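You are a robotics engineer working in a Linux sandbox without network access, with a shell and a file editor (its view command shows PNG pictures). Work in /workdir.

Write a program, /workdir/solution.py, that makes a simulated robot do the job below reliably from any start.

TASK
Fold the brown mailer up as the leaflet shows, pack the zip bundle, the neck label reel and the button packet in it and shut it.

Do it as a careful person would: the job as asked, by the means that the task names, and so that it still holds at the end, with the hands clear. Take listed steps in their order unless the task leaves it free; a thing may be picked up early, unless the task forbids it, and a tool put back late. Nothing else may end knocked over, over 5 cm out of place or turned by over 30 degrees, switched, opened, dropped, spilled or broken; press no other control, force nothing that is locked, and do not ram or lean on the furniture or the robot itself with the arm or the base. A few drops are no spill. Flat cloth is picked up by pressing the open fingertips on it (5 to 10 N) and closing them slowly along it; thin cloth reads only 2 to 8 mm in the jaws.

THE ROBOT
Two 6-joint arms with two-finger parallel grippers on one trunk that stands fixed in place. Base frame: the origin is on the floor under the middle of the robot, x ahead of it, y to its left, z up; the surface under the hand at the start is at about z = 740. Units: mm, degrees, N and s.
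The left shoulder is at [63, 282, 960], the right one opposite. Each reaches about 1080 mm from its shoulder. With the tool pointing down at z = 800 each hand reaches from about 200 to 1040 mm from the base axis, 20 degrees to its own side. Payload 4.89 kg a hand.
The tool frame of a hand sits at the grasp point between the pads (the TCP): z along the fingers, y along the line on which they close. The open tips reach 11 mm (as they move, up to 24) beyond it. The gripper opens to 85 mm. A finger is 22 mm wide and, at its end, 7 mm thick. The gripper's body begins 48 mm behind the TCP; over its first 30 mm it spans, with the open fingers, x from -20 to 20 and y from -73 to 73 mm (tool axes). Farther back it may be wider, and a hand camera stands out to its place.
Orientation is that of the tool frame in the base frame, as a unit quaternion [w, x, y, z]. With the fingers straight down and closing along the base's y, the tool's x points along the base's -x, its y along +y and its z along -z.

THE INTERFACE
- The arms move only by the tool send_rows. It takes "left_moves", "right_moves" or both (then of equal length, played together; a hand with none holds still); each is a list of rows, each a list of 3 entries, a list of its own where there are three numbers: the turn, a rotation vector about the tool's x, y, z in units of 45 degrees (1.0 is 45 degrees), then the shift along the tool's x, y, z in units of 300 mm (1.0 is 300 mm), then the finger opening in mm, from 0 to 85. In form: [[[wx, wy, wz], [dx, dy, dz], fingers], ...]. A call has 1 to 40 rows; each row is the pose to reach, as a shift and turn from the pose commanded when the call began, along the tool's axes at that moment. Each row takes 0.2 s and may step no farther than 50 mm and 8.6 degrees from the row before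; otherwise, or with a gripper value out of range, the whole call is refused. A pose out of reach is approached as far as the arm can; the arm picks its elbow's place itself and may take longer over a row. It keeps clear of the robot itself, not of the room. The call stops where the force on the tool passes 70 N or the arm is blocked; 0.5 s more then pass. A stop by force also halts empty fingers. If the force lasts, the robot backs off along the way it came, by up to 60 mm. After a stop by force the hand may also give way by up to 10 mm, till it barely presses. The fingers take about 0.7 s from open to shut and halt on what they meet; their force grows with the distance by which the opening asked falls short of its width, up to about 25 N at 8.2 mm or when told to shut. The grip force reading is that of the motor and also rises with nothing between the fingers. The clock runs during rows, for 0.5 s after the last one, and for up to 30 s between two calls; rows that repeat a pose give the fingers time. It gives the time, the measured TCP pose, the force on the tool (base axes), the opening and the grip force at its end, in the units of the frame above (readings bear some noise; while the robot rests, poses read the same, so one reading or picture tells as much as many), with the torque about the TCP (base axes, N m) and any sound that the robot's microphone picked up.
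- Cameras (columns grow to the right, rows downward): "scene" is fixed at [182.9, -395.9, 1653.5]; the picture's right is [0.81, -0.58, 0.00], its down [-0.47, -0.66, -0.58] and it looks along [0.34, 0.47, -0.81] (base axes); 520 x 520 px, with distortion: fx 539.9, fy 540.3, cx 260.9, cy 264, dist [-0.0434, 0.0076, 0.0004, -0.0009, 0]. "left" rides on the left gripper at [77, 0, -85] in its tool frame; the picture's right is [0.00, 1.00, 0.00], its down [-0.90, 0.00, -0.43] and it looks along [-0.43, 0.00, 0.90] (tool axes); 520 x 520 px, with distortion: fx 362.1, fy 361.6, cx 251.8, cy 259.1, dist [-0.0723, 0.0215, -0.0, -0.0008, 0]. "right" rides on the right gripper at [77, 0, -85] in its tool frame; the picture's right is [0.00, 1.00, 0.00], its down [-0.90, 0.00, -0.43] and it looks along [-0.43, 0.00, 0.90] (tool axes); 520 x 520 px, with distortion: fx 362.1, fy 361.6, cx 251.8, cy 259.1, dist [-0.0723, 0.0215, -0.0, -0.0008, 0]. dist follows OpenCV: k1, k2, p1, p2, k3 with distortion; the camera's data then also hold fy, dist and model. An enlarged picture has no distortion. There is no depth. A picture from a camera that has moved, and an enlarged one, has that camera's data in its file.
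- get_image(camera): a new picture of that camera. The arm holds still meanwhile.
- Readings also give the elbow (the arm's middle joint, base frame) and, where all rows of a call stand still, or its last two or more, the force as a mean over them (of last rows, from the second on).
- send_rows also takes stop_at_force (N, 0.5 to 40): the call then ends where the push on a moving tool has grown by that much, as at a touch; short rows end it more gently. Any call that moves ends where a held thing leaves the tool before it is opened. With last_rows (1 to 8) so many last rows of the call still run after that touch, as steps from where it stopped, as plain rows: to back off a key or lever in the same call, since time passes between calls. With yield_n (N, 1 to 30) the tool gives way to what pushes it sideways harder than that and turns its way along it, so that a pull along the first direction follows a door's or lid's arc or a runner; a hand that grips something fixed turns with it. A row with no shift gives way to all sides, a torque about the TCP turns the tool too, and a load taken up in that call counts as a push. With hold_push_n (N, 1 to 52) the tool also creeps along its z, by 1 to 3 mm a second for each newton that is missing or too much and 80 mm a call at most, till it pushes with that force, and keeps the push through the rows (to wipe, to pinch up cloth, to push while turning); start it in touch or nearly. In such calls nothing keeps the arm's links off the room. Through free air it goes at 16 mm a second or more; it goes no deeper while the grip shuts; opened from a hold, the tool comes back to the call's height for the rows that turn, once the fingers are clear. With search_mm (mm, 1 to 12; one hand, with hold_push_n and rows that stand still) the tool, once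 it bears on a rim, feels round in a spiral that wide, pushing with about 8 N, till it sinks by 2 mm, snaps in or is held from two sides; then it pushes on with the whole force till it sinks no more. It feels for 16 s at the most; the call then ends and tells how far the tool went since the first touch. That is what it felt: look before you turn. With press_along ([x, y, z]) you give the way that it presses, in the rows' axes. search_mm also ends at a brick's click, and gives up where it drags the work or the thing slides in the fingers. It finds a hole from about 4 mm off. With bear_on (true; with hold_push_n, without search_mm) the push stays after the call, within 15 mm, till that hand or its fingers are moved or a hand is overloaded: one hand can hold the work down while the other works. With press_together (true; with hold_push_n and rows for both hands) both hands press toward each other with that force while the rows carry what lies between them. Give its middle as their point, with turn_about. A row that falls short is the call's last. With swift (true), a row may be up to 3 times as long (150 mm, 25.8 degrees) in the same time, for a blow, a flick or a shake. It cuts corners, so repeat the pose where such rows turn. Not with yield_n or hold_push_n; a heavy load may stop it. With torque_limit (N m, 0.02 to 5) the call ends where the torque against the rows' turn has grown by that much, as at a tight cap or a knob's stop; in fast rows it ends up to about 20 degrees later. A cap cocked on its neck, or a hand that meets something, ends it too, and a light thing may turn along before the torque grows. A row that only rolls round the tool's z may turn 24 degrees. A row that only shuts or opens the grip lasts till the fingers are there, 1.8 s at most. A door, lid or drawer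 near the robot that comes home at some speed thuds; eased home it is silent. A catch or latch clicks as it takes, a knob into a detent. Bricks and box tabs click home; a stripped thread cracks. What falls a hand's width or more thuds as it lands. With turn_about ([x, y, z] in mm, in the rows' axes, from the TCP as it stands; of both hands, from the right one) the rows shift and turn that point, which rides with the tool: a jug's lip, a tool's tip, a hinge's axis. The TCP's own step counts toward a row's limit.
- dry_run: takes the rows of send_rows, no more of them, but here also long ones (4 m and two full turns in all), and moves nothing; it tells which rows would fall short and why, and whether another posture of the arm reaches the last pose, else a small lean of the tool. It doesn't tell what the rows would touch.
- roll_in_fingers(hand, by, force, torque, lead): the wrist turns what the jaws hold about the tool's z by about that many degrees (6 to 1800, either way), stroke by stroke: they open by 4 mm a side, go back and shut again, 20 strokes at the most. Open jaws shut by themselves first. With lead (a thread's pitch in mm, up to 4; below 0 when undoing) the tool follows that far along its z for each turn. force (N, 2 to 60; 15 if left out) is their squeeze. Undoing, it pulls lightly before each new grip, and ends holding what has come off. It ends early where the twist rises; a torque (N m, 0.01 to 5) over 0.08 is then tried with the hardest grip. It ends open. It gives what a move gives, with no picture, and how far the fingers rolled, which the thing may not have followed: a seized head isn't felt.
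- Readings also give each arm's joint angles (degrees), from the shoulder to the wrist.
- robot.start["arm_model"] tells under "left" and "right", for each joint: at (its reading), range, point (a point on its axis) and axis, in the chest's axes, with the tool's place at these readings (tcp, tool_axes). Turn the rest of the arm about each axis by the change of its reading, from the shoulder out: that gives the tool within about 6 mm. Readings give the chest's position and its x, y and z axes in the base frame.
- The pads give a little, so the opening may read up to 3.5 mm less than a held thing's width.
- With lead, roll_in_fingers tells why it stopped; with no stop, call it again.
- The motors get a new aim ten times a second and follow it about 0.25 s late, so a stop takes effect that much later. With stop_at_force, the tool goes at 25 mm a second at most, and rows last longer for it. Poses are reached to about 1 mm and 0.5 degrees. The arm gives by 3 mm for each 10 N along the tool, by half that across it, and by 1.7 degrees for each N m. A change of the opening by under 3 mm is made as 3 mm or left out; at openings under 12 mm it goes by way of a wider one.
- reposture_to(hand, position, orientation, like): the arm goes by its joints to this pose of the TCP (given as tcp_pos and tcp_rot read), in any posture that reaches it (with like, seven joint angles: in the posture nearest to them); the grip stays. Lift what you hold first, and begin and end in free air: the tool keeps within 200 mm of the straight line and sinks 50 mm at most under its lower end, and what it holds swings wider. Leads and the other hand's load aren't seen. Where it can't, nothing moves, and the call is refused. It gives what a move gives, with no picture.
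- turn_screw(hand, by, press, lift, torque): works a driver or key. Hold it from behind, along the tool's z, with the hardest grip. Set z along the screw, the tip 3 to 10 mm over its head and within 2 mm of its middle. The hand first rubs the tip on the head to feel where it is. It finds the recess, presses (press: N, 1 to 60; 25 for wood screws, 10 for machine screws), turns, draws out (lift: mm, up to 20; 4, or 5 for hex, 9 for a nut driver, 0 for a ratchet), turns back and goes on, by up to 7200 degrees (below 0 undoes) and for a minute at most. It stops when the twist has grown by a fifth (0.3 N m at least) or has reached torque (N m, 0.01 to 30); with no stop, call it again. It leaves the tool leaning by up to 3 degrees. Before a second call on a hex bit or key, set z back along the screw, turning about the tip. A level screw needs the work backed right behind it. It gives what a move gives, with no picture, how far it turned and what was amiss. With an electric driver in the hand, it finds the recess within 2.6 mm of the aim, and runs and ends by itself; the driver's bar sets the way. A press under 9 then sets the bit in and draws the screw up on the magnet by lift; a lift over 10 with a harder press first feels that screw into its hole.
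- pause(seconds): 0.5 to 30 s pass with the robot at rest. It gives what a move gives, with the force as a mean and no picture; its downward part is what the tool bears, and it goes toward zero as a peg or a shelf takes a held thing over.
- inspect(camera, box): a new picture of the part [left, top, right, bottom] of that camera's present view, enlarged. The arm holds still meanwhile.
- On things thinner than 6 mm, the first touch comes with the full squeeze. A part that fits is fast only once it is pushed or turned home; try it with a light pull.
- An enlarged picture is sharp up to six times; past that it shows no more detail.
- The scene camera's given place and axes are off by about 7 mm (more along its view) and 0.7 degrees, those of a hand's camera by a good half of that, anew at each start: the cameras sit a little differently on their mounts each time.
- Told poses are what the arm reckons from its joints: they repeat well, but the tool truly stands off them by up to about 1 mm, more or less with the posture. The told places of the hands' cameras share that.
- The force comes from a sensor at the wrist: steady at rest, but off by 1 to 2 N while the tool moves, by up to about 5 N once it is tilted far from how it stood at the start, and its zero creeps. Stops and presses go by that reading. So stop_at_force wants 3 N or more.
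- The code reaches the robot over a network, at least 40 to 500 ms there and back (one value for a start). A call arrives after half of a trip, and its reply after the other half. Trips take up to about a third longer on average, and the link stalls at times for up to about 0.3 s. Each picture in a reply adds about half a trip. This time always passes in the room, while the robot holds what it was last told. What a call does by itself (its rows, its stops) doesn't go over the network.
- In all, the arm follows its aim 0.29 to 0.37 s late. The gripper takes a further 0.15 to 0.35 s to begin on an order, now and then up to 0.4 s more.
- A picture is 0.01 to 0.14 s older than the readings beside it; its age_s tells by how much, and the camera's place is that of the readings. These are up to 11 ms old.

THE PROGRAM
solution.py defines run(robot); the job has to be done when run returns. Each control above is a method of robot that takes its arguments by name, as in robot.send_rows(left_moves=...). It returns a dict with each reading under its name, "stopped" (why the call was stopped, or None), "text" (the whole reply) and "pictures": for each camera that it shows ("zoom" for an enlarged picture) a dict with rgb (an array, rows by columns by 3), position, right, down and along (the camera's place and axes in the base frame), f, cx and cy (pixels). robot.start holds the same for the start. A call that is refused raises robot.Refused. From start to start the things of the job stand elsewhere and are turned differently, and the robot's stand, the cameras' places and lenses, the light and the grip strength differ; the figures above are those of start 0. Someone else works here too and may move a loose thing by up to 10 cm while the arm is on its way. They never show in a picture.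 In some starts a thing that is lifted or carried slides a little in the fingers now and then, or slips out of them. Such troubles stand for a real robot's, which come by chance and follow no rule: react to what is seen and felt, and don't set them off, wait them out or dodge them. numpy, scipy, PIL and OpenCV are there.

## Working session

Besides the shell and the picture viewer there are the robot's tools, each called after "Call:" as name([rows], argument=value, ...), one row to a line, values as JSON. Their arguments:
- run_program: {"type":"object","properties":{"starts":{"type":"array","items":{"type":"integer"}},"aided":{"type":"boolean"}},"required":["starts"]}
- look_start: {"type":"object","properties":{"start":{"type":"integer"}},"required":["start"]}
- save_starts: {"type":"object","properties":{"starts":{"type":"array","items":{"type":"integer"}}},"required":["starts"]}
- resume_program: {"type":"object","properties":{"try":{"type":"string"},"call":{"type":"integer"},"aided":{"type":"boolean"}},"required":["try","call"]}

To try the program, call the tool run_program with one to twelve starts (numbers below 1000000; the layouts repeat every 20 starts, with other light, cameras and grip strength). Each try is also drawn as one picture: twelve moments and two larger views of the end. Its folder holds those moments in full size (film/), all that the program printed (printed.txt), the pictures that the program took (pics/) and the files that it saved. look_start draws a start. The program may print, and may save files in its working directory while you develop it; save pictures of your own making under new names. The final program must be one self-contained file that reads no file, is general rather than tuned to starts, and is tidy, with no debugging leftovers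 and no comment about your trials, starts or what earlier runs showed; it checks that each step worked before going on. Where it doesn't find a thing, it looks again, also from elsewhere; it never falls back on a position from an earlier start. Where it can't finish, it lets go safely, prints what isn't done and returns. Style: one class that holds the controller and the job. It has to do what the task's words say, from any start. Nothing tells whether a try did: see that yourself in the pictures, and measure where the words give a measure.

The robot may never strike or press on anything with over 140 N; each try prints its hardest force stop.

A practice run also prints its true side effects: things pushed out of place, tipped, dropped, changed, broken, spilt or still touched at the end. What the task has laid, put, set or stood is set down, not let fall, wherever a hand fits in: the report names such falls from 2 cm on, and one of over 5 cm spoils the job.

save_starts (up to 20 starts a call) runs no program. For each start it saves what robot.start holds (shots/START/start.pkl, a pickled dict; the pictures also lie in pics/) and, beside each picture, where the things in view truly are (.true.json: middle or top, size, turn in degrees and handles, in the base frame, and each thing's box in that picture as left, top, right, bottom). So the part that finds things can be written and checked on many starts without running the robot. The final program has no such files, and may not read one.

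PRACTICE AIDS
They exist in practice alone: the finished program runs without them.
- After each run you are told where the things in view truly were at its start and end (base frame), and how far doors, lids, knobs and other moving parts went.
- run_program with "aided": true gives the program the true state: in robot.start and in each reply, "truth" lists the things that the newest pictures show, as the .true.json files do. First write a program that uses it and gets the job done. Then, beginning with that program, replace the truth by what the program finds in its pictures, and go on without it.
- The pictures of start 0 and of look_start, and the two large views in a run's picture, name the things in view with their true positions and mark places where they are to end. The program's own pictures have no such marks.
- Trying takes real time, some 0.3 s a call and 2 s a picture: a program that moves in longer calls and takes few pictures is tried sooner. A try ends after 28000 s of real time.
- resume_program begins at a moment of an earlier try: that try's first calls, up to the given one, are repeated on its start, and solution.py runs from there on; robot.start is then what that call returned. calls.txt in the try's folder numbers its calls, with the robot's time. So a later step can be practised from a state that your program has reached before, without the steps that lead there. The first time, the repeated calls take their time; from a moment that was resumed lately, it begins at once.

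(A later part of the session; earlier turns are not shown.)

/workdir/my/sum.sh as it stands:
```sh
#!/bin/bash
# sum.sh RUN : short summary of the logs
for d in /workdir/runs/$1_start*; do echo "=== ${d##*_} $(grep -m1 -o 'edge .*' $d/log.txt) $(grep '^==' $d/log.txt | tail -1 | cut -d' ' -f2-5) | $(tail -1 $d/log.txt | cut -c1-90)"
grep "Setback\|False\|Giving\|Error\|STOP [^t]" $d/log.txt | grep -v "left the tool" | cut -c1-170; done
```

Call:
run_program(starts=[20,21,22,27,30,32,33,35], aided=true)

```text
start 20: the program ran to its end; ended at 218 s after 95 calls; force stops 0; side effects: none; picture: runs/028_start20/film.png
truly, at the start (base frame, mm): brown mailer middle [533.0, 40.0, 741.0], turned -79.0 degrees; zip bundle middle [602.0, 370.0, 748.0], turned -114.0 degrees; brown mailer inside top [537.0, 41.0, 743.0], turned -79.0 degrees; neck label reel middle [576.0, -384.0, 748.0], turned 61.0 degrees; button packet middle [453.0, -226.0, 748.0], turned 0.0 degrees; brown mailer right inner wall middle [573.0, -162.0, 741.0], turned to 0.0 degrees (shut 90.0, open 0.0); brown mailer left lid wing middle [686.0, 181.0, 741.0], turned to 0.0 degrees (shut 90.0, open 0.0); brown mailer right wall top middle [566.0, -125.0, 741.0], turned to 0.0 degrees (shut 90.0, open 0.0); brown mailer left back ear middle [597.0, 169.0, 741.0], turned to 0.0 degrees (shut 90.0, open 0.0); brown mailer right outer wall middle [558.0, -86.0, 741.0], turned to -0.0 degrees (shut 90.0, open 0.0); brown mailer right front ear middle [469.0, -89.0, 741.0], turned to -0.0 degrees (shut 90.0, open 0.0); mailer leaflet middle [934.0, 115.0, 873.0], turned -90.0 degrees; brown mailer tuck flap middle [790.0, 91.0, 741.0], turned to -0.0 degrees (shut 90.0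, open 0.0); brown mailer lid middle [707.0, 74.0, 741.0], turned to -0.0 degrees (shut 90.0, open 0.0); brown mailer right back ear middle [642.0, -55.0, 741.0], turned to 0.0 degrees (shut 90.0, open 0.0); brown mailer left inner wall middle [493.0, 242.0, 741.0], turned to 0.0 degrees (shut 90.0, open 0.0)
truly, at the end (base frame, mm): brown mailer middle [453.0, 7.0, 770.0], turned -92.0 degrees; zip bundle middle [602.0, 370.0, 748.0], turned -114.0 degrees; brown mailer inside top [457.0, 7.0, 770.0], turned -92.0 degrees; neck label reel middle [576.0, -384.0, 748.0], turned 61.0 degrees; button packet middle [703.0, -390.0, 748.0], turned 90.0 degrees; brown mailer left front ear middle [423.0, 122.0, 831.0], turned to -0.8 degrees (shut 90.0, open 0.0); brown mailer right front ear middle [416.0, -105.0, 831.0], turned to -0.8 degrees (shut 90.0, open 0.0); brown mailer front wall middle [420.0, 8.0, 831.0], turned to 80.2 degrees (shut 90.0, open 0.0); brown mailer left outer wall middle [457.0, 136.0, 770.0], turned to -0.1 degrees (shut 90.0, open 0.0); brown mailer right outer wall middle [449.0, -121.0, 770.0], turned to 0.0 degrees (shut 90.0, open 0.0); brown mailer left wall top middle [458.0, 175.0, 770.0], turned to -1.6 degrees (shut 90.0, open 0.0); brown mailer right wall top middle [448.0, -160.0, 770.0], turned to 0.0 degrees (shut 90.0, open 0.0); brown mailer left inner wall middle [458.0, 213.0, 770.0], turned to 0.7 degrees (shut 90.0, open 0.0); brown mailer right inner wall middle [447.0, -199.0, 770.0], turned to -0.0 degrees (shut 90.0, open 0.0); brown mailer right back ear middle [530.0, -109.0, 742.0], turned to 0.1 degrees (shut 90.0, open 0.0); brown mailer left back ear middle [536.0, 119.0, 742.0], turned to 0.1 degrees (shut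 90.0, open 0.0)
truly, parts that move: brown mailer right inner wall turns from 90 (shut) to 0 (open) degrees: 0 at the start, 0 to 0 on the way, -0 at the end; brown mailer left lid wing turns from 90 (shut) to 0 (open) degrees: 0 at the start, 0 to 1.3 on the way, 1.1 at the end; brown mailer right wall top turns from 90 (shut) to 0 (open) degrees: 0 at the start, 0 to 0 on the way, 0 at the end; brown mailer left back ear turns from 90 (shut) to 0 (open) degrees: 0 at the start, 0 to 0.1 on the way, 0.1 at the end; brown mailer right outer wall turns from 90 (shut) to 0 (open) degrees: -0 at the start, -0 to 0.1 on the way, 0 at the end; brown mailer right front ear turns from 90 (shut) to 0 (open) degrees: -0 at the start, -10 to 0.1 on the way, -0.8 at the end; brown mailer tuck flap turns from 90 (shut) to 0 (open) degrees: -0 at the start, -0 to 2 on the way, 1.3 at the end; brown mailer lid turns from 90 (shut) to 0 (open) degrees: -0 at the start, -0.2 to 9.7 on the way, -0.2 at the end

start 21: the program ran to its end; ended at 177 s after 91 calls; force stops 0; side effects: none; picture: runs/028_start21/film.png
truly, at the start (base frame, mm): brown mailer middle [522.0, 34.0, 741.0], turned -99.0 degrees; zip bundle middle [428.0, 399.0, 748.0], turned 126.0 degrees; brown mailer inside top [526.0, 34.0, 743.0], turned -99.0 degrees; neck label reel middle [400.0, -248.0, 748.0], turned -98.0 degrees; button packet middle [542.0, -274.0, 748.0], turned 82.0 degrees; brown mailer left lid wing middle [714.0, 115.0, 741.0], turned to 0.0 degrees (shut 90.0, open 0.0); brown mailer left back ear middle [626.0, 134.0, 741.0], turned to 0.0 degrees (shut 90.0, open 0.0); brown mailer left inner wall middle [553.0, 238.0, 741.0], turned to 0.0 degrees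 (shut 90.0, open 0.0); brown mailer left wall top middle [547.0, 200.0, 741.0], turned to 0.0 degrees (shut 90.0, open 0.0); brown mailer left outer wall middle [542.0, 162.0, 741.0], turned to -0.0 degrees (shut 90.0, open 0.0); mailer leaflet middle [924.0, 66.0, 873.0], turned -96.0 degrees; brown mailer lid middle [698.0, 8.0, 741.0], turned to -0.0 degrees (shut 90.0, open 0.0); brown mailer back wall middle [611.0, 21.0, 741.0], turned to -0.0 degrees (shut 90.0, open 0.0); brown mailer tuck flap middle [781.0, -5.0, 741.0], turned to -0.0 degrees (shut 90.0, open 0.0); brown mailer right inner wall middle [491.0, -169.0, 741.0], turned to 0.0 degrees (shut 90.0, open 0.0); brown mailer right back ear middle [592.0, -91.0, 741.0], turned to 0.0 degrees (shut 90.0, open 0.0)
truly, at the end (base frame, mm): brown mailer middle [453.0, 10.0, 770.0], turned -93.0 degrees; zip bundle middle [428.0, 399.0, 748.0], turned 126.0 degrees; brown mailer inside top [457.0, 10.0, 769.0], turned -93.0 degrees; neck label reel middle [603.0, -390.0, 748.0], turned -63.0 degrees; button packet middle [501.0, -390.0, 748.0], turned 90.0 degrees; brown mailer left front ear middle [425.0, 125.0, 830.0], turned to -0.7 degrees (shut 90.0, open 0.0); brown mailer right front ear middle [414.0, -102.0, 829.0], turned to -0.9 degrees (shut 90.0, open 0.0); brown mailer front wall middle [420.0, 12.0, 830.0], turned to 81.2 degrees (shut 90.0, open 0.0); brown mailer left outer wall middle [459.0, 139.0, 770.0], turned to -0.1 degrees (shut 90.0, open 0.0); brown mailer right outer wall middle [447.0, -119.0, 770.0], turned to 0.1 degrees (shut 90.0, open 0.0); brown mailer left wall top middle [461.0, 178.0, 770.0], turned to -1.5 degrees (shut 90.0, open 0.0); brown mailer right wall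 top middle [445.0, -158.0, 770.0], turned to 0.0 degrees (shut 90.0, open 0.0); brown mailer left inner wall middle [462.0, 216.0, 769.0], turned to 0.8 degrees (shut 90.0, open 0.0); brown mailer right inner wall middle [444.0, -196.0, 770.0], turned to -0.0 degrees (shut 90.0, open 0.0); brown mailer right back ear middle [528.0, -107.0, 742.0], turned to 0.1 degrees (shut 90.0, open 0.0); brown mailer left back ear middle [538.0, 120.0, 742.0], turned to 0.1 degrees (shut 90.0, open 0.0)
truly, parts that move: brown mailer left lid wing turns from 90 (shut) to 0 (open) degrees: 0 at the start, 0 to 1.3 on the way, 1.2 at the end; brown mailer left back ear turns from 90 (shut) to 0 (open) degrees: 0 at the start, 0 to 0.1 on the way, 0.1 at the end; brown mailer left inner wall turns from 90 (shut) to 0 (open) degrees: 0 at the start, 0 to 1.3 on the way, 0.8 at the end; brown mailer left wall top turns from 90 (shut) to 0 (open) degrees: 0 at the start, -3 to 3.7 on the way, -1.5 at the end; brown mailer left outer wall turns from 90 (shut) to 0 (open) degrees: -0 at the start, -0.2 to 2.5 on the way, -0.1 at the end; brown mailer lid turns from 90 (shut) to 0 (open) degrees: -0 at the start, -0.2 to 9.8 on the way, -0.1 at the end; brown mailer back wall turns from 90 (shut) to 0 (open) degrees: -0 at the start, -0 to 80.1 on the way, 30.9 at the end; brown mailer tuck flap turns from 90 (shut) to 0 (open) degrees: -0 at the start, -0 to 2 on the way, 1.4 at the end

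start 22: the program ran to its end; ended at 206 s after 90 calls; force stops 0; side effects: none; picture: runs/028_start22/film.png
truly, at the start (base frame, mm): brown mailer middle [615.0, 96.0, 741.0], turned -94.0 degrees; zip bundle middle [563.0, 473.0, 748.0], turned -61.0 degrees; brown mailer inside top [619.0, 96.0, 743.0], turned -94.0 degrees; neck label reel middle [551.0, -208.0, 748.0], turned -70.0 degrees; button packet middle [657.0, -311.0, 748.0], turned -179.0 degrees; brown mailer left inner wall middle [629.0, 302.0, 741.0], turned to 0.0 degrees (shut 90.0, open 0.0); brown mailer left wall top middle [626.0, 264.0, 741.0], turned to 0.0 degrees (shut 90.0, open 0.0); brown mailer left outer wall middle [623.0, 225.0, 741.0], turned to -0.0 degrees (shut 90.0, open 0.0); brown mailer right inner wall middle [602.0, -109.0, 741.0], turned to 0.0 degrees (shut 90.0, open 0.0); brown mailer left front ear middle [535.0, 216.0, 741.0], turned to -0.0 degrees (shut 90.0, open 0.0); brown mailer right wall top middle [604.0, -71.0, 741.0], turned to 0.0 degrees (shut 90.0, open 0.0); brown mailer left back ear middle [710.0, 204.0, 741.0], turned to 0.0 degrees (shut 90.0, open 0.0); brown mailer right outer wall middle [607.0, -32.0, 741.0], turned to -0.0 degrees (shut 90.0, open 0.0); brown mailer right front ear middle [520.0, -12.0, 741.0], turned to -0.0 degrees (shut 90.0, open 0.0); brown mailer right back ear middle [696.0, -23.0, 741.0], turned to 0.0 degrees (shut 90.0, open 0.0); brown mailer left lid wing middle [799.0, 193.0, 741.0], turned to 0.0 degrees (shut 90.0, open 0.0)
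truly, at the end (base frame, mm): brown mailer middle [554.0, 14.0, 770.0], turned -92.0 degrees; zip bundle middle [563.0, 473.0, 748.0], turned -61.0 degrees; brown mailer inside top [558.0, 14.0, 770.0], turned -92.0 degrees; neck label reel middle [528.0, -391.0, 748.0], turned -35.0 degrees; button packet middle [629.0, -390.0, 748.0], turned -89.0 degrees; brown mailer left front ear middle [526.0, 129.0, 830.0], turned to -0.8 degrees (shut 90.0, open 0.0); brown mailer right front ear middle [517.0, -98.0, 830.0], turned to -0.9 degrees (shut 90.0, open 0.0); brown mailer front wall middle [522.0, 16.0, 831.0], turned to 81.1 degrees (shut 90.0, open 0.0); brown mailer left outer wall middle [559.0, 143.0, 770.0], turned to -0.0 degrees (shut 90.0, open 0.0); brown mailer left wall top middle [561.0, 182.0, 770.0], turned to -1.6 degrees (shut 90.0, open 0.0); brown mailer right outer wall middle [549.0, -115.0, 770.0], turned to 0.0 degrees (shut 90.0, open 0.0); brown mailer right wall top middle [547.0, -153.0, 770.0], turned to 0.0 degrees (shut 90.0, open 0.0); brown mailer left inner wall middle [562.0, 220.0, 770.0], turned to 0.5 degrees (shut 90.0, open 0.0); brown mailer right inner wall middle [546.0, -192.0, 771.0], turned to -0.0 degrees (shut 90.0, open 0.0); brown mailer right back ear middle [629.0, -103.0, 742.0], turned to 0.1 degrees (shut 90.0, open 0.0); brown mailer left back ear middle [639.0, 125.0, 742.0], turned to 0.1 degrees (shut 90.0, open 0.0)
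truly, parts that move: brown mailer left inner wall turns from 90 (shut) to 0 (open) degrees: 0 at the start, 0 to 1.2 on the way, 0.5 at the end; brown mailer left wall top turns from 90 (shut) to 0 (open) degrees: 0 at the start, -3 to 3.6 on the way, -1.6 at the end; brown mailer left outer wall turns from 90 (shut) to 0 (open) degrees: -0 at the start, -0.1 to 2.5 on the way, -0 at the end; brown mailer right inner wall turns from 90 (shut) to 0 (open) degrees: 0 at the start, 0 to 0 on the way, -0 at the end; brown mailer left front ear turns from 90 (shut) to 0 (open) degrees: -0 at the start, -10.4 to -0 on the way, -0.8 at the end; brown mailer right wall top turns from 90 (shut) to 0 (open) degrees: 0 at the start, 0 to 0 on the way, 0 at the end; brown mailer left back ear turns from 90 (shut) to 0 (open) degrees: 0 at the start, 0 to 0.1 on the way, 0.1 at the end; brown mailer right outer wall turns from 90 (shut) to 0 (open) degrees: -0 at the start, -0 to 0.1 on the way, 0 at the end

start 27: the program ran to its end; ended at 270 s after 118 calls; force stops 0; side effects: none; picture: runs/028_start27/film.png
truly, at the start (base frame, mm): brown mailer middle [523.0, -46.0, 741.0], turned -71.0 degrees; zip bundle middle [545.0, 291.0, 748.0], turned 82.0 degrees; brown mailer inside top [527.0, -45.0, 743.0], turned -71.0 degrees; neck label reel middle [494.0, -296.0, 748.0], turned -2.0 degrees; button packet middle [773.0, -183.0, 748.0], turned 158.0 degrees; brown mailer right inner wall middle [591.0, -241.0, 741.0], turned to 0.0 degrees (shut 90.0, open 0.0); brown mailer right wall top middle [578.0, -205.0, 741.0], turned to 0.0 degrees (shut 90.0, open 0.0); brown mailer left inner wall middle [456.0, 149.0, 741.0], turned to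 0.0 degrees (shut 90.0, open 0.0); brown mailer left wall top middle [469.0, 112.0, 741.0], turned to 0.0 degrees (shut 90.0, open 0.0); brown mailer right outer wall middle [565.0, -168.0, 741.0], turned to -0.0 degrees (shut 90.0, open 0.0); brown mailer left back ear middle [570.0, 90.0, 741.0], turned to 0.0 degrees (shut 90.0, open 0.0); brown mailer right front ear middle [477.0, -183.0, 741.0], turned to -0.0 degrees (shut 90.0, open 0.0); brown mailer left outer wall middle [481.0, 76.0, 741.0], turned to -0.0 degrees (shut 90.0, open 0.0); brown mailer left lid wing middle [656.0, 114.0, 741.0], turned to 0.0 degrees (shut 90.0, open 0.0); brown mailer right back ear middle [644.0, -125.0, 741.0], turned to 0.0 degrees (shut 90.0, open 0.0); brown mailer left front ear middle [403.0, 33.0, 741.0], turned to -0.0 degrees (shut 90.0, open 0.0)
truly, at the end (base frame, mm): brown mailer middle [503.0, 14.0, 770.0], turned -93.0 degrees; zip bundle middle [499.0, 390.0, 748.0], turned 0.0 degrees; brown mailer inside top [507.0, 14.0, 769.0], turned -93.0 degrees; neck label reel middle [502.0, -390.0, 748.0], turned 33.0 degrees; button packet middle [703.0, -389.0, 748.0], turned -90.0 degrees; brown mailer left front ear middle [476.0, 130.0, 830.0], turned to -0.7 degrees (shut 90.0, open 0.0); brown mailer right front ear middle [462.0, -98.0, 830.0], turned to -0.9 degrees (shut 90.0, open 0.0); brown mailer front wall middle [470.0, 16.0, 831.0], turned to 80.4 degrees (shut 90.0, open 0.0); brown mailer left outer wall middle [511.0, 143.0, 770.0], turned to 0.2 degrees (shut 90.0, open 0.0); brown mailer right outer wall middle [495.0, -115.0, 770.0], turned to 0.0 degrees (shut 90.0, open 0.0); brown mailer left wall top middle [513.0, 181.0, 770.0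], turned to -1.5 degrees (shut 90.0, open 0.0); brown mailer right wall top middle [493.0, -154.0, 770.0], turned to -0.0 degrees (shut 90.0, open 0.0); brown mailer left inner wall middle [516.0, 219.0, 770.0], turned to 1.3 degrees (shut 90.0, open 0.0); brown mailer right inner wall middle [491.0, -192.0, 770.0], turned to -0.0 degrees (shut 90.0, open 0.0); brown mailer right back ear middle [576.0, -105.0, 742.0], turned to 0.1 degrees (shut 90.0, open 0.0); brown mailer left back ear middle [590.0, 123.0, 742.0], turned to 0.0 degrees (shut 90.0, open 0.0)
truly, parts that move: brown mailer right inner wall turns from 90 (shut) to 0 (open) degrees: 0 at the start, 0 to 0 on the way, -0 at the end; brown mailer right wall top turns from 90 (shut) to 0 (open) degrees: 0 at the start, 0 to 0 on the way, -0 at the end; brown mailer left inner wall turns from 90 (shut) to 0 (open) degrees: 0 at the start, 0 to 1.4 on the way, 1.3 at the end; brown mailer left wall top turns from 90 (shut) to 0 (open) degrees: 0 at the start, -3.2 to 3.6 on the way, -1.5 at the end; brown mailer right outer wall turns from 90 (shut) to 0 (open) degrees: -0 at the start, -0 to 0.1 on the way, 0 at the end; brown mailer left back ear turns from 90 (shut) to 0 (open) degrees: 0 at the start, 0 to 0 on the way, 0 at the end; brown mailer right front ear turns from 90 (shut) to 0 (open) degrees: -0 at the start, -9 to 0.1 on the way, -0.9 at the end; brown mailer left outer wall turns from 90 (shut) to 0 (open) degrees: -0 at the start, -0.2 to 2.5 on the way, 0.2 at the end

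start 30: the program ran to its end; ended at 285 s after 163 calls; force stops 0; side effects: none; picture: runs/028_start30/film.png
truly, at the start (base frame, mm): brown mailer middle [663.0, 159.0, 741.0], turned -157.0 degrees; zip bundle middle [620.0, 359.0, 748.0], turned -164.0 degrees; brown mailer inside top [665.0, 156.0, 743.0], turned -157.0 degrees; neck label reel middle [513.0, -110.0, 748.0], turned 9.0 degrees; button packet middle [673.0, -204.0, 748.0], turned 68.0 degrees; brown mailer front wall middle [628.0, 241.0, 741.0], turned to 0.0 degrees (shut 90.0, open 0.0); brown mailer right front ear middle [524.0, 195.0, 741.0], turned to -0.0 degrees (shut 90.0, open 0.0); brown mailer left front ear middle [733.0, 285.0, 741.0], turned to -0.0 degrees (shut 90.0, open 0.0); brown mailer right outer wall middle [545.0, 108.0, 741.0], turned to -0.0 degrees (shut 90.0, open 0.0); brown mailer right wall top middle [509.0, 93.0, 741.0], turned to -0.0 degrees (shut 90.0, open 0.0); brown mailer left outer wall middle [782.0, 210.0, 741.0], turned to -0.0 degrees (shut 90.0, open 0.0); brown mailer right lid wing middle [633.0, -46.0, 741.0], turned to 0.0 degrees (shut 90.0, open 0.0); brown mailer right inner wall middle [474.0, 78.0, 741.0], turned to 0.0 degrees (shut 90.0, open 0.0); brown mailer tuck flap middle [766.0, -81.0, 741.0], turned to -0.0 degrees (shut 90.0, open 0.0); brown mailer back wall middle [698.0, 77.0, 741.0], turned to -0.0 degrees (shut 90.0, open 0.0); brown mailer left wall top middle [817.0, 226.0, 741.0], turned to 0.0 degrees (shut 90.0, open 0.0)
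truly, at the end (base frame, mm): brown mailer middle [526.0, 3.0, 742.0], turned -112.0 degrees; zip bundle middle [620.0, 359.0, 748.0], turned -164.0 degrees; brown mailer inside top [530.0, 1.0, 743.0], turned -112.0 degrees; neck label reel middle [530.0, -390.0, 748.0], turned 44.0 degrees; button packet middle [631.0, -390.0, 748.0], turned 91.0 degrees; brown mailer right back ear middle [565.0, -136.0, 742.0], turned to 0.1 degrees (shut 90.0, open 0.0); brown mailer left outer wall middle [574.0, 122.0, 742.0], turned to 0.0 degrees (shut 90.0, open 0.0); brown mailer left wall top middle [589.0, 158.0, 742.0], turned to 0.0 degrees (shut 90.0, open 0.0); brown mailer left inner wall middle [603.0, 194.0, 742.0], turned to 0.0 degrees (shut 90.0, open 0.0); brown mailer left front ear middle [487.0, 141.0, 742.0], turned to 0.1 degrees (shut 90.0, open 0.0); brown mailer right outer wall middle [478.0, -117.0, 742.0], turned to 0.0 degrees (shut 90.0, open 0.0); brown mailer right wall top middle [463.0, -153.0, 742.0], turned to -0.0 degrees (shut 90.0, open 0.0); brown mailer right lid wing middle [650.0, -164.0, 742.0], turned to 0.0 degrees (shut 90.0, open 0.0); brown mailer left back ear middle [650.0, 75.0, 742.0], turned to 0.1 degrees (shut 90.0, open 0.0); brown mailer right inner wall middle [449.0, -189.0, 742.0], turned to -0.0 degrees (shut 90.0, open 0.0); brown mailer back wall middle [609.0, -31.0, 742.0], turned to 0.0 degrees (shut 90.0, open 0.0)
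truly, parts that move: brown mailer front wall turns from 90 (shut) to 0 (open) degrees: 0 at the start, 0 to 0.1 on the way, 0.1 at the end; brown mailer right front ear turns from 90 (shut) to 0 (open) degrees: -0 at the start, -0 to -0 on the way, 0 at the end; brown mailer left front ear turns from 90 (shut) to 0 (open) degrees: -0 at the start, -0 to 0.1 on the way, 0.1 at the end; brown mailer right outer wall turns from 90 (shut) to 0 (open) degrees: -0 at the start, -0 to 0.1 on the way, 0 at the end; brown mailer right wall top turns from 90 (shut) to 0 (open) degrees: -0 at the start, -0 to -0 on the way, -0 at the end; brown mailer left outer wall turns from 90 (shut) to 0 (open) degrees: -0 at the start, -0 to -0 on the way, 0 at the end; brown mailer right lid wing turns from 90 (shut) to 0 (open) degrees: 0 at the start, 0 to 0 on the way, 0 at the end; brown mailer right inner wall turns from 90 (shut) to 0 (open) degrees: 0 at the start, 0 to 0 on the way, -0 at the end

start 32: the program ran to its end; ended at 273 s after 122 calls; force stops 0; side effects: none; picture: runs/028_start32/film.png
truly, at the start (base frame, mm): brown mailer middle [590.0, 130.0, 741.0], turned -104.0 degrees; zip bundle middle [762.0, 503.0, 748.0], turned -101.0 degrees; brown mailer inside top [594.0, 129.0, 743.0], turned -104.0 degrees; neck label reel middle [680.0, -332.0, 748.0], turned 172.0 degrees; button packet middle [582.0, -301.0, 748.0], turned 5.0 degrees; brown mailer left inner wall middle [641.0, 330.0, 741.0], turned to 0.0 degrees (shut 90.0, open 0.0); brown mailer left wall top middle [631.0, 293.0, 741.0], turned to 0.0 degrees (shut 90.0, open 0.0); brown mailer left outer wall middle [622.0, 255.0, 741.0], turned to -0.0 degrees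 (shut 90.0, open 0.0); brown mailer left back ear middle [704.0, 219.0, 741.0], turned to 0.0 degrees (shut 90.0, open 0.0); brown mailer left front ear middle [533.0, 262.0, 741.0], turned to -0.0 degrees (shut 90.0, open 0.0); brown mailer left lid wing middle [788.0, 192.0, 741.0], turned to 0.0 degrees (shut 90.0, open 0.0); brown mailer right inner wall middle [540.0, -69.0, 741.0], turned to 0.0 degrees (shut 90.0, open 0.0); brown mailer right lid wing middle [735.0, -18.0, 741.0], turned to 0.0 degrees (shut 90.0, open 0.0); brown mailer back wall middle [677.0, 108.0, 741.0], turned to -0.0 degrees (shut 90.0, open 0.0); brown mailer right back ear middle [648.0, -2.0, 741.0], turned to 0.0 degrees (shut 90.0, open 0.0); brown mailer right wall top middle [549.0, -32.0, 741.0], turned to 0.0 degrees (shut 90.0, open 0.0)
truly, at the end (base frame, mm): brown mailer middle [551.0, 16.0, 770.0], turned -96.0 degrees; zip bundle middle [762.0, 503.0, 748.0], turned -101.0 degrees; brown mailer inside top [555.0, 15.0, 770.0], turned -96.0 degrees; neck label reel middle [729.0, -389.0, 748.0], turned -153.0 degrees; button packet middle [629.0, -389.0, 748.0], turned 90.0 degrees; brown mailer left front ear middle [529.0, 132.0, 830.0], turned to -0.7 degrees (shut 90.0, open 0.0); brown mailer right front ear middle [506.0, -94.0, 830.0], turned to -0.9 degrees (shut 90.0, open 0.0); brown mailer front wall middle [518.0, 19.0, 831.0], turned to 80.2 degrees (shut 90.0, open 0.0); brown mailer left outer wall middle [564.0, 144.0, 770.0], turned to 0.1 degrees (shut 90.0, open 0.0); brown mailer right outer wall middle [538.0, -113.0, 770.0], turned to 0.0 degrees (shut 90.0, open 0.0); brown mailer left wall top middle [568.0, 183.0, 770.0], turned to -1.6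 degrees (shut 90.0, open 0.0); brown mailer right wall top middle [534.0, -151.0, 770.0], turned to 0.0 degrees (shut 90.0, open 0.0); brown mailer left inner wall middle [571.0, 221.0, 770.0], turned to 0.6 degrees (shut 90.0, open 0.0); brown mailer right inner wall middle [531.0, -189.0, 770.0], turned to -0.0 degrees (shut 90.0, open 0.0); brown mailer right back ear middle [619.0, -106.0, 742.0], turned to 0.1 degrees (shut 90.0, open 0.0); brown mailer left back ear middle [642.0, 121.0, 742.0], turned to 0.1 degrees (shut 90.0, open 0.0)
truly, parts that move: brown mailer left inner wall turns from 90 (shut) to 0 (open) degrees: 0 at the start, 0 to 3.1 on the way, 0.6 at the end; brown mailer left wall top turns from 90 (shut) to 0 (open) degrees: 0 at the start, -2.8 to 3.6 on the way, -1.6 at the end; brown mailer left outer wall turns from 90 (shut) to 0 (open) degrees: -0 at the start, -0.2 to 2.5 on the way, 0.1 at the end; brown mailer left back ear turns from 90 (shut) to 0 (open) degrees: 0 at the start, 0 to 0.1 on the way, 0.1 at the end; brown mailer left front ear turns from 90 (shut) to 0 (open) degrees: -0 at the start, -10 to 0.1 on the way, -0.7 at the end; brown mailer left lid wing turns from 90 (shut) to 0 (open) degrees: 0 at the start, 0 to 1.3 on the way, 1.1 at the end; brown mailer right inner wall turns from 90 (shut) to 0 (open) degrees: 0 at the start, 0 to 0 on the way, -0 at the end; brown mailer right lid wing turns from 90 (shut) to 0 (open) degrees: 0 at the start, 0 to 0.2 on the way, 0.2 at the end

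start 33: the program ran to its end; ended at 242 s after 105 calls; force stops 0; side effects: none; picture: runs/028_start33/film.png
truly, at the start (base frame, mm): brown mailer middle [663.0, 74.0, 741.0], turned -58.0 degrees; zip bundle middle [778.0, 429.0, 748.0], turned 173.0 degrees; brown mailer inside top [667.0, 76.0, 743.0], turned -58.0 degrees; neck label reel middle [860.0, -168.0, 748.0], turned -48.0 degrees; button packet middle [653.0, -291.0, 748.0], turned -141.0 degrees; brown mailer right inner wall middle [772.0, -102.0, 741.0], turned to 0.0 degrees (shut 90.0, open 0.0); brown mailer right front ear middle [648.0, -70.0, 741.0], turned to -0.0 degrees (shut 90.0, open 0.0); brown mailer right wall top middle [751.0, -69.0, 741.0], turned to 0.0 degrees (shut 90.0, open 0.0); brown mailer left wall top middle [575.0, 216.0, 741.0], turned to 0.0 degrees (shut 90.0, open 0.0); brown mailer left inner wall middle [555.0, 249.0, 741.0], turned to 0.0 degrees (shut 90.0, open 0.0); brown mailer left outer wall middle [595.0, 183.0, 741.0], turned to -0.0 degrees (shut 90.0, open 0.0); brown mailer right outer wall middle [731.0, -36.0, 741.0], turned to -0.0 degrees (shut 90.0, open 0.0); brown mailer left front ear middle [528.0, 124.0, 741.0], turned to -0.0 degrees (shut 90.0, open 0.0); brown mailer left back ear middle [678.0, 217.0, 741.0], turned to 0.0 degrees (shut 90.0, open 0.0); brown mailer left lid wing middle [757.0, 259.0, 741.0], turned to 0.0 degrees (shut 90.0, open 0.0); brown mailer front wall middle [587.0, 27.0, 741.0], turned to 0.0 degrees (shut 90.0, open 0.0)
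truly, at the end (base frame, mm): brown mailer middle [555.0, 16.0, 770.0], turned -93.0 degrees; zip bundle middle [778.0, 429.0, 748.0], turned 173.0 degrees; brown mailer inside top [559.0, 15.0, 769.0], turned -93.0 degrees; neck label reel middle [726.0, -390.0, 748.0], turned -13.0 degrees; button packet middle [528.0, -389.0, 748.0], turned -90.0 degrees; brown mailer left front ear middle [527.0, 131.0, 830.0], turned to -0.7 degrees (shut 90.0, open 0.0); brown mailer right front ear middle [514.0, -96.0, 831.0], turned to -0.8 degrees (shut 90.0, open 0.0); brown mailer front wall middle [521.0, 18.0, 831.0], turned to 79.4 degrees (shut 90.0, open 0.0); brown mailer left outer wall middle [562.0, 144.0, 770.0], turned to 0.2 degrees (shut 90.0, open 0.0); brown mailer right outer wall middle [547.0, -113.0, 770.0], turned to -0.0 degrees (shut 90.0, open 0.0); brown mailer left wall top middle [565.0, 183.0, 770.0], turned to -1.5 degrees (shut 90.0, open 0.0); brown mailer right wall top middle [545.0, -152.0, 770.0], turned to -0.0 degrees (shut 90.0, open 0.0); brown mailer left inner wall middle [567.0, 221.0, 770.0], turned to 1.1 degrees (shut 90.0, open 0.0); brown mailer right inner wall middle [543.0, -190.0, 770.0], turned to -0.0 degrees (shut 90.0, open 0.0); brown mailer right back ear middle [628.0, -103.0, 742.0], turned to 0.1 degrees (shut 90.0, open 0.0); brown mailer left back ear middle [641.0, 125.0, 742.0], turned to 0.0 degrees (shut 90.0, open 0.0)
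truly, parts that move: brown mailer right inner wall turns from 90 (shut) to 0 (open) degrees: 0 at the start, 0 to 0 on the way, -0 at the end; brown mailer right front ear turns from 90 (shut) to 0 (open) degrees: -0 at the start, -10.3 to 0.1 on the way, -0.8 at the end; brown mailer right wall top turns from 90 (shut) to 0 (open) degrees: 0 at the start, 0 to 0 on the way, -0 at the end; brown mailer left wall top turns from 90 (shut) to 0 (open) degrees: 0 at the start, -2.9 to 3.7 on the way, -1.5 at the end; brown mailer left inner wall turns from 90 (shut) to 0 (open) degrees: 0 at the start, 0 to 1.2 on the way, 1.1 at the end; brown mailer left outer wall turns from 90 (shut) to 0 (open) degrees: -0 at the start, -0.3 to 2.5 on the way, 0.2 at the end; brown mailer right outer wall turns from 90 (shut) to 0 (open) degrees: -0 at the start, -0 to 0.2 on the way, -0 at the end; brown mailer left front ear turns from 90 (shut) to 0 (open) degrees: -0 at the start, -10.3 to -0 on the way, -0.7 at the end

start 35: the program ran to its end; ended at 305 s after 166 calls; force stops 0; side effects: none; picture: runs/028_start35/film.png
truly, at the start (base frame, mm): brown mailer middle [480.0, 21.0, 741.0], turned -132.0 degrees; zip bundle middle [566.0, 340.0, 748.0], turned 125.0 degrees; brown mailer inside top [483.0, 18.0, 743.0], turned -132.0 degrees; neck label reel middle [599.0, -314.0, 748.0], turned -107.0 degrees; button packet middle [458.0, -221.0, 748.0], turned 102.0 degrees; brown mailer right lid wing middle [539.0, -178.0, 741.0], turned to 0.0 degrees (shut 90.0, open 0.0); brown mailer left inner wall middle [618.0, 174.0, 741.0], turned to 0.0 degrees (shut 90.0, open 0.0); brown mailer left wall top middle [593.0, 145.0, 741.0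], turned to 0.0 degrees (shut 90.0, open 0.0); brown mailer left outer wall middle [567.0, 116.0, 741.0], turned to -0.0 degrees (shut 90.0, open 0.0); brown mailer tuck flap middle [675.0, -155.0, 741.0], turned to -0.0 degrees (shut 90.0, open 0.0); brown mailer left front ear middle [491.0, 164.0, 741.0], turned to -0.0 degrees (shut 90.0, open 0.0); brown mailer left back ear middle [622.0, 46.0, 741.0], turned to 0.0 degrees (shut 90.0, open 0.0); brown mailer lid middle [612.0, -98.0, 741.0], turned to -0.0 degrees (shut 90.0, open 0.0); brown mailer right back ear middle [469.0, -123.0, 741.0], turned to 0.0 degrees (shut 90.0, open 0.0); brown mailer front wall middle [414.0, 80.0, 741.0], turned to 0.0 degrees (shut 90.0, open 0.0); brown mailer left lid wing middle [684.0, -17.0, 741.0], turned to 0.0 degrees (shut 90.0, open 0.0)
truly, at the end (base frame, mm): brown mailer middle [394.0, 6.0, 742.0], turned -114.0 degrees; zip bundle middle [599.0, 390.0, 748.0], turned 0.0 degrees; brown mailer inside top [397.0, 4.0, 743.0], turned -114.0 degrees; neck label reel middle [597.0, -390.0, 748.0], turned -72.0 degrees; button packet middle [499.0, -391.0, 748.0], turned 90.0 degrees; brown mailer right back ear middle [429.0, -134.0, 742.0], turned to 0.0 degrees (shut 90.0, open 0.0); brown mailer left outer wall middle [445.0, 124.0, 742.0], turned to 0.0 degrees (shut 90.0, open 0.0); brown mailer left front ear middle [359.0, 145.0, 742.0], turned to 0.0 degrees (shut 90.0, open 0.0); brown mailer left wall top middle [461.0, 159.0, 742.0], turned to 0.0 degrees (shut 90.0, open 0.0); brown mailer right outer wall middle [342.0, -113.0, 742.0], turned to 0.0 degrees (shut 90.0, open 0.0); brown mailer right wall top middle [326.0, -148.0, 742.0], turned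 to 0.0 degrees (shut 90.0, open 0.0); brown mailer left inner wall middle [476.0, 194.0, 742.0], turned to 0.0 degrees (shut 90.0, open 0.0); brown mailer right lid wing middle [512.0, -165.0, 742.0], turned to 0.0 degrees (shut 90.0, open 0.0); brown mailer right inner wall middle [311.0, -183.0, 742.0], turned to 0.0 degrees (shut 90.0, open 0.0); brown mailer back wall middle [476.0, -30.0, 742.0], turned to -0.0 degrees (shut 90.0, open 0.0); brown mailer left back ear middle [520.0, 75.0, 742.0], turned to 0.0 degrees (shut 90.0, open 0.0)
truly, parts that move: brown mailer right lid wing turns from 90 (shut) to 0 (open) degrees: 0 at the start, 0 to 0 on the way, 0 at the end; brown mailer left inner wall turns from 90 (shut) to 0 (open) degrees: 0 at the start, 0 to 0 on the way, 0 at the end; brown mailer left wall top turns from 90 (shut) to 0 (open) degrees: 0 at the start, 0 to 0 on the way, 0 at the end; brown mailer left outer wall turns from 90 (shut) to 0 (open) degrees: -0 at the start, -0 to 0.1 on the way, 0 at the end; brown mailer tuck flap turns from 90 (shut) to 0 (open) degrees: -0 at the start, -0 to -0 on the way, -0 at the end; brown mailer left front ear turns from 90 (shut) to 0 (open) degrees: -0 at the start, -0 to -0 on the way, 0 at the end; brown mailer left back ear turns from 90 (shut) to 0 (open) degrees: 0 at the start, 0 to 0 on the way, 0 at the end; brown mailer lid turns from 90 (shut) to 0 (open) degrees: -0 at the start, -0 to -0 on the way, -0 at the end
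```

```bash
/workdir/my/sum.sh 028
```

```text
=== start20 edge 350.0 raise_back t=174 call 71 | Not done: raising the back wall, closing the left side, closing the right side, packing th
Setback: the button packet is not in the fingers
Setback: the holding hand did not meet the card where it should
Setback: the holding hand did not meet the card where it should
Setback: the holding hand did not meet the card where it should
=== start21 edge 350.0 raise_back t=143 call 67 | Not done: raising the back wall, closing the left side, closing the right side, packing th
Setback: the holding hand did not meet the card where it should
Setback: the holding hand did not meet the card where it should
Setback: the holding hand did not meet the card where it should
=== start22 edge 450.0 raise_back t=163 call 66 | Not done: raising the back wall, closing the left side, closing the right side, packing th
Setback: the holding hand did not meet the card where it should
Setback: the holding hand did not meet the card where it should
Setback: the holding hand did not meet the card where it should
=== start27 edge 400.0 raise_back t=226 call 94 | Not done: raising the back wall, closing the left side, closing the right side, packing th
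Setback: the zip bundle is not in the fingers
Setback: the holding hand did not meet the card where it should
Setback: the holding hand did not meet the card where it should
Setback: the holding hand did not meet the card where it should
=== start30 edge 448.0 raise_front t=47 call 29 | Not done: raising the front wall, lifting the back wall, raising the back wall, closing th
RESULT raise_front False
RESULT raise_front False
RESULT raise_front False
=== start32 edge 448.0 raise_back t=232 call 98 | Not done: raising the back wall, closing the left side, closing the right side, packing th
Setback: the holding hand did not meet the card where it should
Setback: the holding hand did not meet the card where it should
Setback: the holding hand did not meet the card where it should
=== start33 edge 450.0 raise_back t=198 call 81 | Not done: raising the back wall, closing the left side, closing the right side, packing th
Setback: the button packet is not in the fingers
Setback: the holding hand did not meet the card where it should
Setback: the holding hand did not meet the card where it should
Setback: the holding hand did not meet the card where it should
=== start35 edge 300.0 raise_front t=70 call 39 | Not done: raising the front wall, lifting the back wall, raising the back wall, closing th
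RESULT raise_front False
RESULT raise_front False
RESULT raise_front False
```

```bash
cd /workdir; sed -n '/== raise_back/,$p' runs/028_start21/log.txt | head -8 | cut -c1-170; for s in 30 35; do grep "LOOK" runs/028_start$s/log.txt | head -8| cut -c1-130; done; sed -n '/== raise_front/,$p' runs/028_start35/log.txt | head -16 | cut -c1-150; for s in 20 27 33; do grep -B5 "not in the fingers" runs/028_start$s/log.txt | cut -c1-150; done
```

```text
== raise_back t=143 call 67 edge 350.0
  #68 press_down:265 |l p[ -0. 165.  24.] e[-0.4  0.1  0.9] F[-1. -0.  2.] o85.3 c[ 4.6 -0.1] z23 h-0 f=81 b=31
  #69 press_down:266 |l p[  0. 164.  22.] e[ 0.3 -0.2 21.4] F[-2.  0.  4.] o85.3 c[ 4.6 -1.1] z22 h-0 f=81 b=31 lT=-3 STOP touch
Setback: the holding hand did not meet the card where it should
  #70 let_go:305 |l p[  0. 164.  22.] e[0.1 0.  0.1] F[-2.  0.  3.] o85.3 c[ 4.6 -1.1] z22 h-0 f=81 b=31 lT=-3
  #71 let_go:306 |l p[  0. 208. 104.] e[ 0.7  0.5 -0.7] F[-1.  0. -1.] o84.8 c[ 8.6 -0.9] z30 h-0 f=81 b=31
  #72 stand_back:291 |l p[ 11. 140. 320.] e[ 0.7 -0.5  0.4] F[-1.  0. -0.] o84.8 |r p[  19. -139.  320.] e[-1.  -0.   0.2] F[-0.  0. -0.] o85.3 c[ 8.6 -0.9] z30 h-0 f=81
  #73 stand_back:291 |l p[ 10. 140. 319.] e[-0.2  0.1 -0.7] F[-0. -0. -0.] o84.8 |r p[  20. -139.  320.] e[0.5 0.2 0.4] F[-0.  0.  0.] o85.3 c[ 8.6 -0.9] z30 h-0 f=81
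LOOK #29 make_room [663.6 158.7 -67.2] lW=-2 rbe=2 (474 0.99) ERR [ 0.6 -0.3 -0.2] 
LOOK #37 raise_front [542.3  28.3 -30.8] lO=-2 lT=3 (479 0.99) ERR [ 0.3 -0.7 -0.8] 
LOOK #46 raise_front [532.6   9.2 -24.8] lO=-3 lT=4 rT=2 (455 0.99) ERR [ 0.6 -0.8 -0.8] lO-3 lT+4
LOOK #55 raise_front [530.5   7.3 -24.2] lO=-3 lT=4 rT=2 (460 0.99) ERR [ 0.5 -0.7 -0.2] lO-3 lT+4
LOOK #64 raise_front [528.9   6.1 -23.9] lO=-3 lT=4 rfe=2 rT=2 (464 0.99) ERR [-0.1 -0.9 -0.9] lO-3 lT+4
LOOK #73 raise_front [527.3   5.  -23.5] lO=-3 lT=3 (463 0.99) ERR [ 0.3 -1.  -0.5] lT+3
LOOK #82 raise_front [526.7   4.5 -23.4] lO=-3 lT=4 rfe=2 (460 0.99) ERR [-0.3 -0.5 -0.4] lT+4
LOOK #91 raise_front [526.3   3.8 -23.2] lO=-3 lT=4 rT=2 (457 0.99) ERR [ 0.3 -0.2 -0.2] lT+4
LOOK #39 make_room [481.   19.7 -42. ]  (489 0.99) ERR [ 1.  -1.3 -0. ] 
LOOK #47 raise_front [414.4   9.9 -28. ] lO=-2 lT=3 (484 0.99) ERR [ 0.4 -1.1 -0. ] 
LOOK #55 raise_front [409.5   8.7 -26.9] lO=-2 lT=3 (492 0.99) ERR [ 0.5 -1.3  0.1] 
LOOK #63 raise_front [406.7   7.8 -26.6] lO=-2 lT=2 (495 0.99) ERR [ 0.7 -1.2  0.4] 
LOOK #71 raise_front [405.    7.1 -26.1] lO=-2 lT=2 (499 0.99) ERR [ 1.  -0.9 -0.1] 
LOOK #79 raise_front [403.    6.4 -25.6] lO=-2 lT=3 (490 0.99) ERR [ 1.  -0.6  0.4] 
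LOOK #87 raise_front [401.8   6.2 -25.3] lO=-2 lT=3 (489 0.99) ERR [ 0.8 -0.8 -0.3] 
LOOK #95 raise_front [400.    5.9 -24.9] Lid=-2 lO=-2 lT=3 (492 0.99) ERR [ 0.  -1.1  0.1] 
== raise_front t=70 call 39 edge 300.0
  #40 bring_to_edge:760 |l p[ 1. -1. 22.] e[ 0.8 -1.   0.1] F[-0. -1.  1.] o85.2 |r p[ 239. -243.  320.] e[ 0.2 -0.1  0. ] F[-0.  0. -0.] o84.8 c[-1.6
  #41 bring_to_edge:762 |l p[ 1. -1. 14.] e[ 0.5 -0.7  9.8] F[-0. -1.  3.] o85.2 c[-1.6  0.3] z1 h0  STOP touch
  #42 bring_to_edge:764 |l p[ 1. -1. 13.] e[ 0.6 -0.8 13. ] F[-10.  -2.  35.] o85.5 c[-1.6  0.3] z1 h0 
  #43 bring_to_edge:765 |l p[-52. -78.   8.] e[3.4 1.7 7.6] F[ 4.  7. 18.] o88.0 c[-42.4 -50. ] z1 h14 
  #44 bring_to_edge:766 |l p[-56. -80.  60.] e[ 0.2 -0.7 -0.5] F[ 0. -1.  0.] o85.2 c[-43.9 -51.3] z2 h14 
  #45 stand_back:291 |l p[ -0. 140. 320.] e[-0.  -0.7 -0.4] F[-0.  0.  0.] o85.2 |r p[  31. -138.  320.] e[ 0.5 -0.  -0.4] F[-0.  0. -0.] o84.8 c[13.5
LOOK #47 raise_front [414.4   9.9 -28. ] lO=-2 lT=3 (484 0.99) ERR [ 0.4 -1.1 -0. ] 
  #48 bring_to_edge:760 |l p[ 0. -1. 22.] e[ 0.2 -0.8 -0. ] F[0. 0. 1.] o85.2 |r p[ 163. -308.  320.] e[-0.3 -0.3  0.5] F[-1.  0. -0.] o84.8 c[-0.9  0
  #49 bring_to_edge:762 |l p[ 1. -1. 14.] e[ 0.5 -0.8  9.6] F[-0.  0.  1.] o85.2 c[-0.9  0.8] z1 h0  STOP touch
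  #50 bring_to_edge:764 |l p[ 0. -1. 13.] e[ 0.3 -1.1 13.3] F[-10.   2.  37.] o85.5 c[-0.9  0.8] z1 h0 
  #51 bring_to_edge:765 |l p[-10. -18.   9.] e[3.8 1.3 8.8] F[ 6.  5. 19.] o88.0 c[-3.9 -2. ] z1 h1 
  #52 bring_to_edge:766 |l p[-14. -20.  60.] e[-0.1 -0.6 -0.1] F[ 0. -0.  1.] o85.2 c[-4.8 -2.4] z2 h1 
  #53 stand_back:291 |l p[  5. 141. 319.] e[ 0.  -0.1 -0.8] F[-1.  0.  0.] o85.2 |r p[  25. -139.  320.] e[-0.5 -0.1  0.2] F[-0.  0.  0.] o84.8 c[12.3
LOOK #55 raise_front [409.5   8.7 -26.9] lO=-2 lT=3 (492 0.99) ERR [ 0.5 -1.3  0.1] 
  #56 bring_to_edge:760 |l p[ 1. -1. 22.] e[ 0.8 -0.9 -0.2] F[-0. -1.  1.] o85.2 |r p[ 159. -310.  320.] e[-0.3 -0.3  0.3] F[-1.  0. -0.] o84.8 c[-1. 
GOODS {'but': (array([ 452.8, -222.5]), 0, array([-0.2,  3.5]))}
  #9 pick:640 |r p[-129. -238.   52.] e[-0.2 -0.1 -0.2] F[ 1. -1.  0.] o78.1 c[-1.6 -1. ] z1 h0 
  #10 pick:641 |r p[-129. -238.   25.] e[-0.1 -0.2  0.4] F[ 1. -0.  0.] o78.1 c[-1.6 -1. ] z1 h0 
  #11 pick:643 |r p[-129. -238.   25.] e[-0.1 -0.2  0.5] F[ 1. -1.  0.] o52.1 c[-1.6 -1. ] z1 h0 
  #12 pick:646 |r p[-130. -238.   52.] e[-0.4 -0.3 -0.1] F[ 1. -1. -1.] o52.4 c[-1.6 -1. ] z1 h0 
Setback: the button packet is not in the fingers
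  #20 pick:641 |l p[109. 269.  29.] e[0.6 0.5 0.2] F[-1.  1.  3.] o47.2 c[-0.2 -0.1] z1 h0 
  #21 pick:643 |l p[109. 269.  29.] e[0.5 0.5 0.3] F[-0.  0.  3.] o27.1 c[-0.2 -0.1] z1 h0 
  #22 pick:646 |l p[109. 269.  57.] e[0.7 0.6 0.7] F[-1.  0.  1.] o27.1 c[-0.2 -0.1] z1 h0 
  #23 put_aside:672 |l p[ 87. 368.  57.] e[ 15.  -67.8  16.4] F[-1.  0.  0.] o20.4 c[-0.2 -0.1] z1 h0  STOP stopped in row 7 (left hand): the held thi
  #24 put_aside:672 |l p[ 72. 436.  40.] e[-0.3  0.2 -0.1] F[-1.  1.  1.] o20.4 c[-0.2 -0.1] z1 h0 
Setback: the zip bundle is not in the fingers
GOODS {'but': (array([ 653.8, -293.6]), 39, array([ 0.8, -2.6]))}
  #9 pick:640 |r p[-204. -299.   53.] e[-0.   1.2  0.4] F[ 0.  0. -0.] o78.5 c[-0.7  1. ] z1 h0 
  #10 pick:641 |r p[-204. -300.   24.] e[-0.1  1.1 -0.5] F[-0.  0. -1.] o78.5 c[-0.7  1. ] z1 h0 
  #11 pick:643 |r p[-204. -300.   24.] e[-0.1  1.1 -0.5] F[-1.  0. -0.] o52.5 c[-0.7  1. ] z1 h0 
  #12 pick:646 |r p[-204. -300.   53.] e[-0.2  0.9  0.7] F[-1.  0. -1.] o52.5 c[-0.7  1. ] z1 h0 
Setback: the button packet is not in the fingers
```

```bash
cd /workdir; for s in 20 33 27; do echo == $s; grep "GOODS\|Setback: the [bzn]" runs/028_start$s/log.txt | sed 's/array//g' | cut -c1-170; done; grep -h "pick:643" runs/028_start*/log.txt | grep -o " o[0-9.]*" | tr -d '\n'; echo; grep -h "^LOOK" runs/028_start{20,21,22,27,32,33}/log.txt | grep -o "raise_front.*\|make_room.*" | sed 's/\[.*(/(/' | cut -c1-80 | head -30
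```

```text
== 20
GOODS {'zip': (([605.6, 374.1]), 66, ([3.6, 4.1])), 'nec': (([ 575.9, -381.9]), -90, ([-0.1,  2.1])), 'but': (([ 452.2, -223.7]), 0, ([-0.8,  2.3]))}
GOODS {'but': (([ 452.8, -222.5]), 0, ([-0.2,  3.5]))}
Setback: the button packet is not in the fingers
GOODS {'but': (([ 431.8, -154. ]), 0, ([0.8, 4. ]))}
GOODS {'but': (([ 432. , -154.8]), 0, ([1. , 3.2]))}
GOODS {}
== 33
GOODS {'zip': (([780.2, 434.2]), -6, ([2.2, 5.2])), 'but': (([ 656.7, -292.1]), 38, ([ 3.7, -1.1])), 'nec': (([ 860.3, -170.9]), -47, ([ 0.3, -2.9]))}
GOODS {'but': (([ 653.8, -293.6]), 39, ([ 0.8, -2.6]))}
Setback: the button packet is not in the fingers
GOODS {'but': (([ 562.9, -256.1]), 27, ([-2.1, -2.1]))}
GOODS {'but': (([ 564.6, -256.3]), 27, ([-0.4, -2.3]))}
GOODS {'nec': (([ 861.7, -170.9]), 0, ([ 1.7, -2.9]))}
GOODS {}
== 27
GOODS {'zip': (([546.6, 292. ]), 82, ([1.6, 1. ])), 'but': (([ 774. , -183.1]), -22, ([ 1. , -0.1])), 'nec': (([ 493.9, -295.3]), 0, ([-0.1,  0.7]))}
GOODS {'nec': (([ 494.4, -293.7]), -90, ([0.4, 2.3]))}
GOODS {'zip': (([546.3, 291.4]), 82, ([1.3, 0.4]))}
Setback: the zip bundle is not in the fingers
GOODS {'zip': (([534.8, 332.6]), 52, ([0.8, 1.6]))}
GOODS {'zip': (([535.2, 331.4]), 52, ([1.2, 0.4]))}
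GOODS {'but': (([ 772.2, -181.9]), -22, ([-0.8,  1.1]))}
GOODS {}
 o52.1 o57.2 o56.7 o49.1 o57.6 o50.0 o49.9 o27.1 o27.1 o57.6 o57.2 o49.7 o49.2 o57.1 o52.5 o57.2 o49.5 o27.2 o50.1 o56.8
make_room (507 0.98) ERR [ 1.6  1.4 -0. ] 
make_room (504 0.98) ERR [ 1.7  1.  -0. ] rT+3
raise_front (484 0.99) ERR [ 2.   1.5 -0.1] 
raise_front (494 0.99) ERR [ 1.5  0.5 -0. ] 
make_room (497 0.99) ERR [1.2 1.  0.3] 
raise_front (475 0.99) ERR [ 1.2  0.5 -0.4] 
raise_front (494 0.99) ERR [ 1.   0.7 -0.2] 
make_room (507 0.99) ERR [ 0.4 -0.4  0.2] 
raise_front (482 0.99) ERR [ 0.1 -0.4  0.5] 
raise_front (493 0.99) ERR [ 0.5 -0.9 -0.3] 
make_room (493 0.98) ERR [ 0.4  0.3 -0.2] 
make_room (490 0.98) ERR [ 0.4  0.3 -0.2] rT+4
raise_front (470 0.99) ERR [-0.5  1.  -0.4] lT+3 rT+4
raise_front (485 0.98) ERR [-0.   0.6 -0.4] lT+4 rO-3 rT+4
make_room (503 0.99) ERR [ 0.1  1.3 -0.3] 
raise_front (472 0.99) ERR [-0.3  1.5 -0. ] 
raise_front (496 0.99) ERR [-0.2  0.6  0.1] 
make_room (514 0.98) ERR [ 1.1 -0.5 -0.1] 
make_room (516 0.98) ERR [ 1.1 -0.4 -0.1] 
raise_front (478 0.99) ERR [ 0.5 -0.6  0.5] 
raise_front (498 0.99) ERR [ 1.2 -0.3 -0.3] 
```

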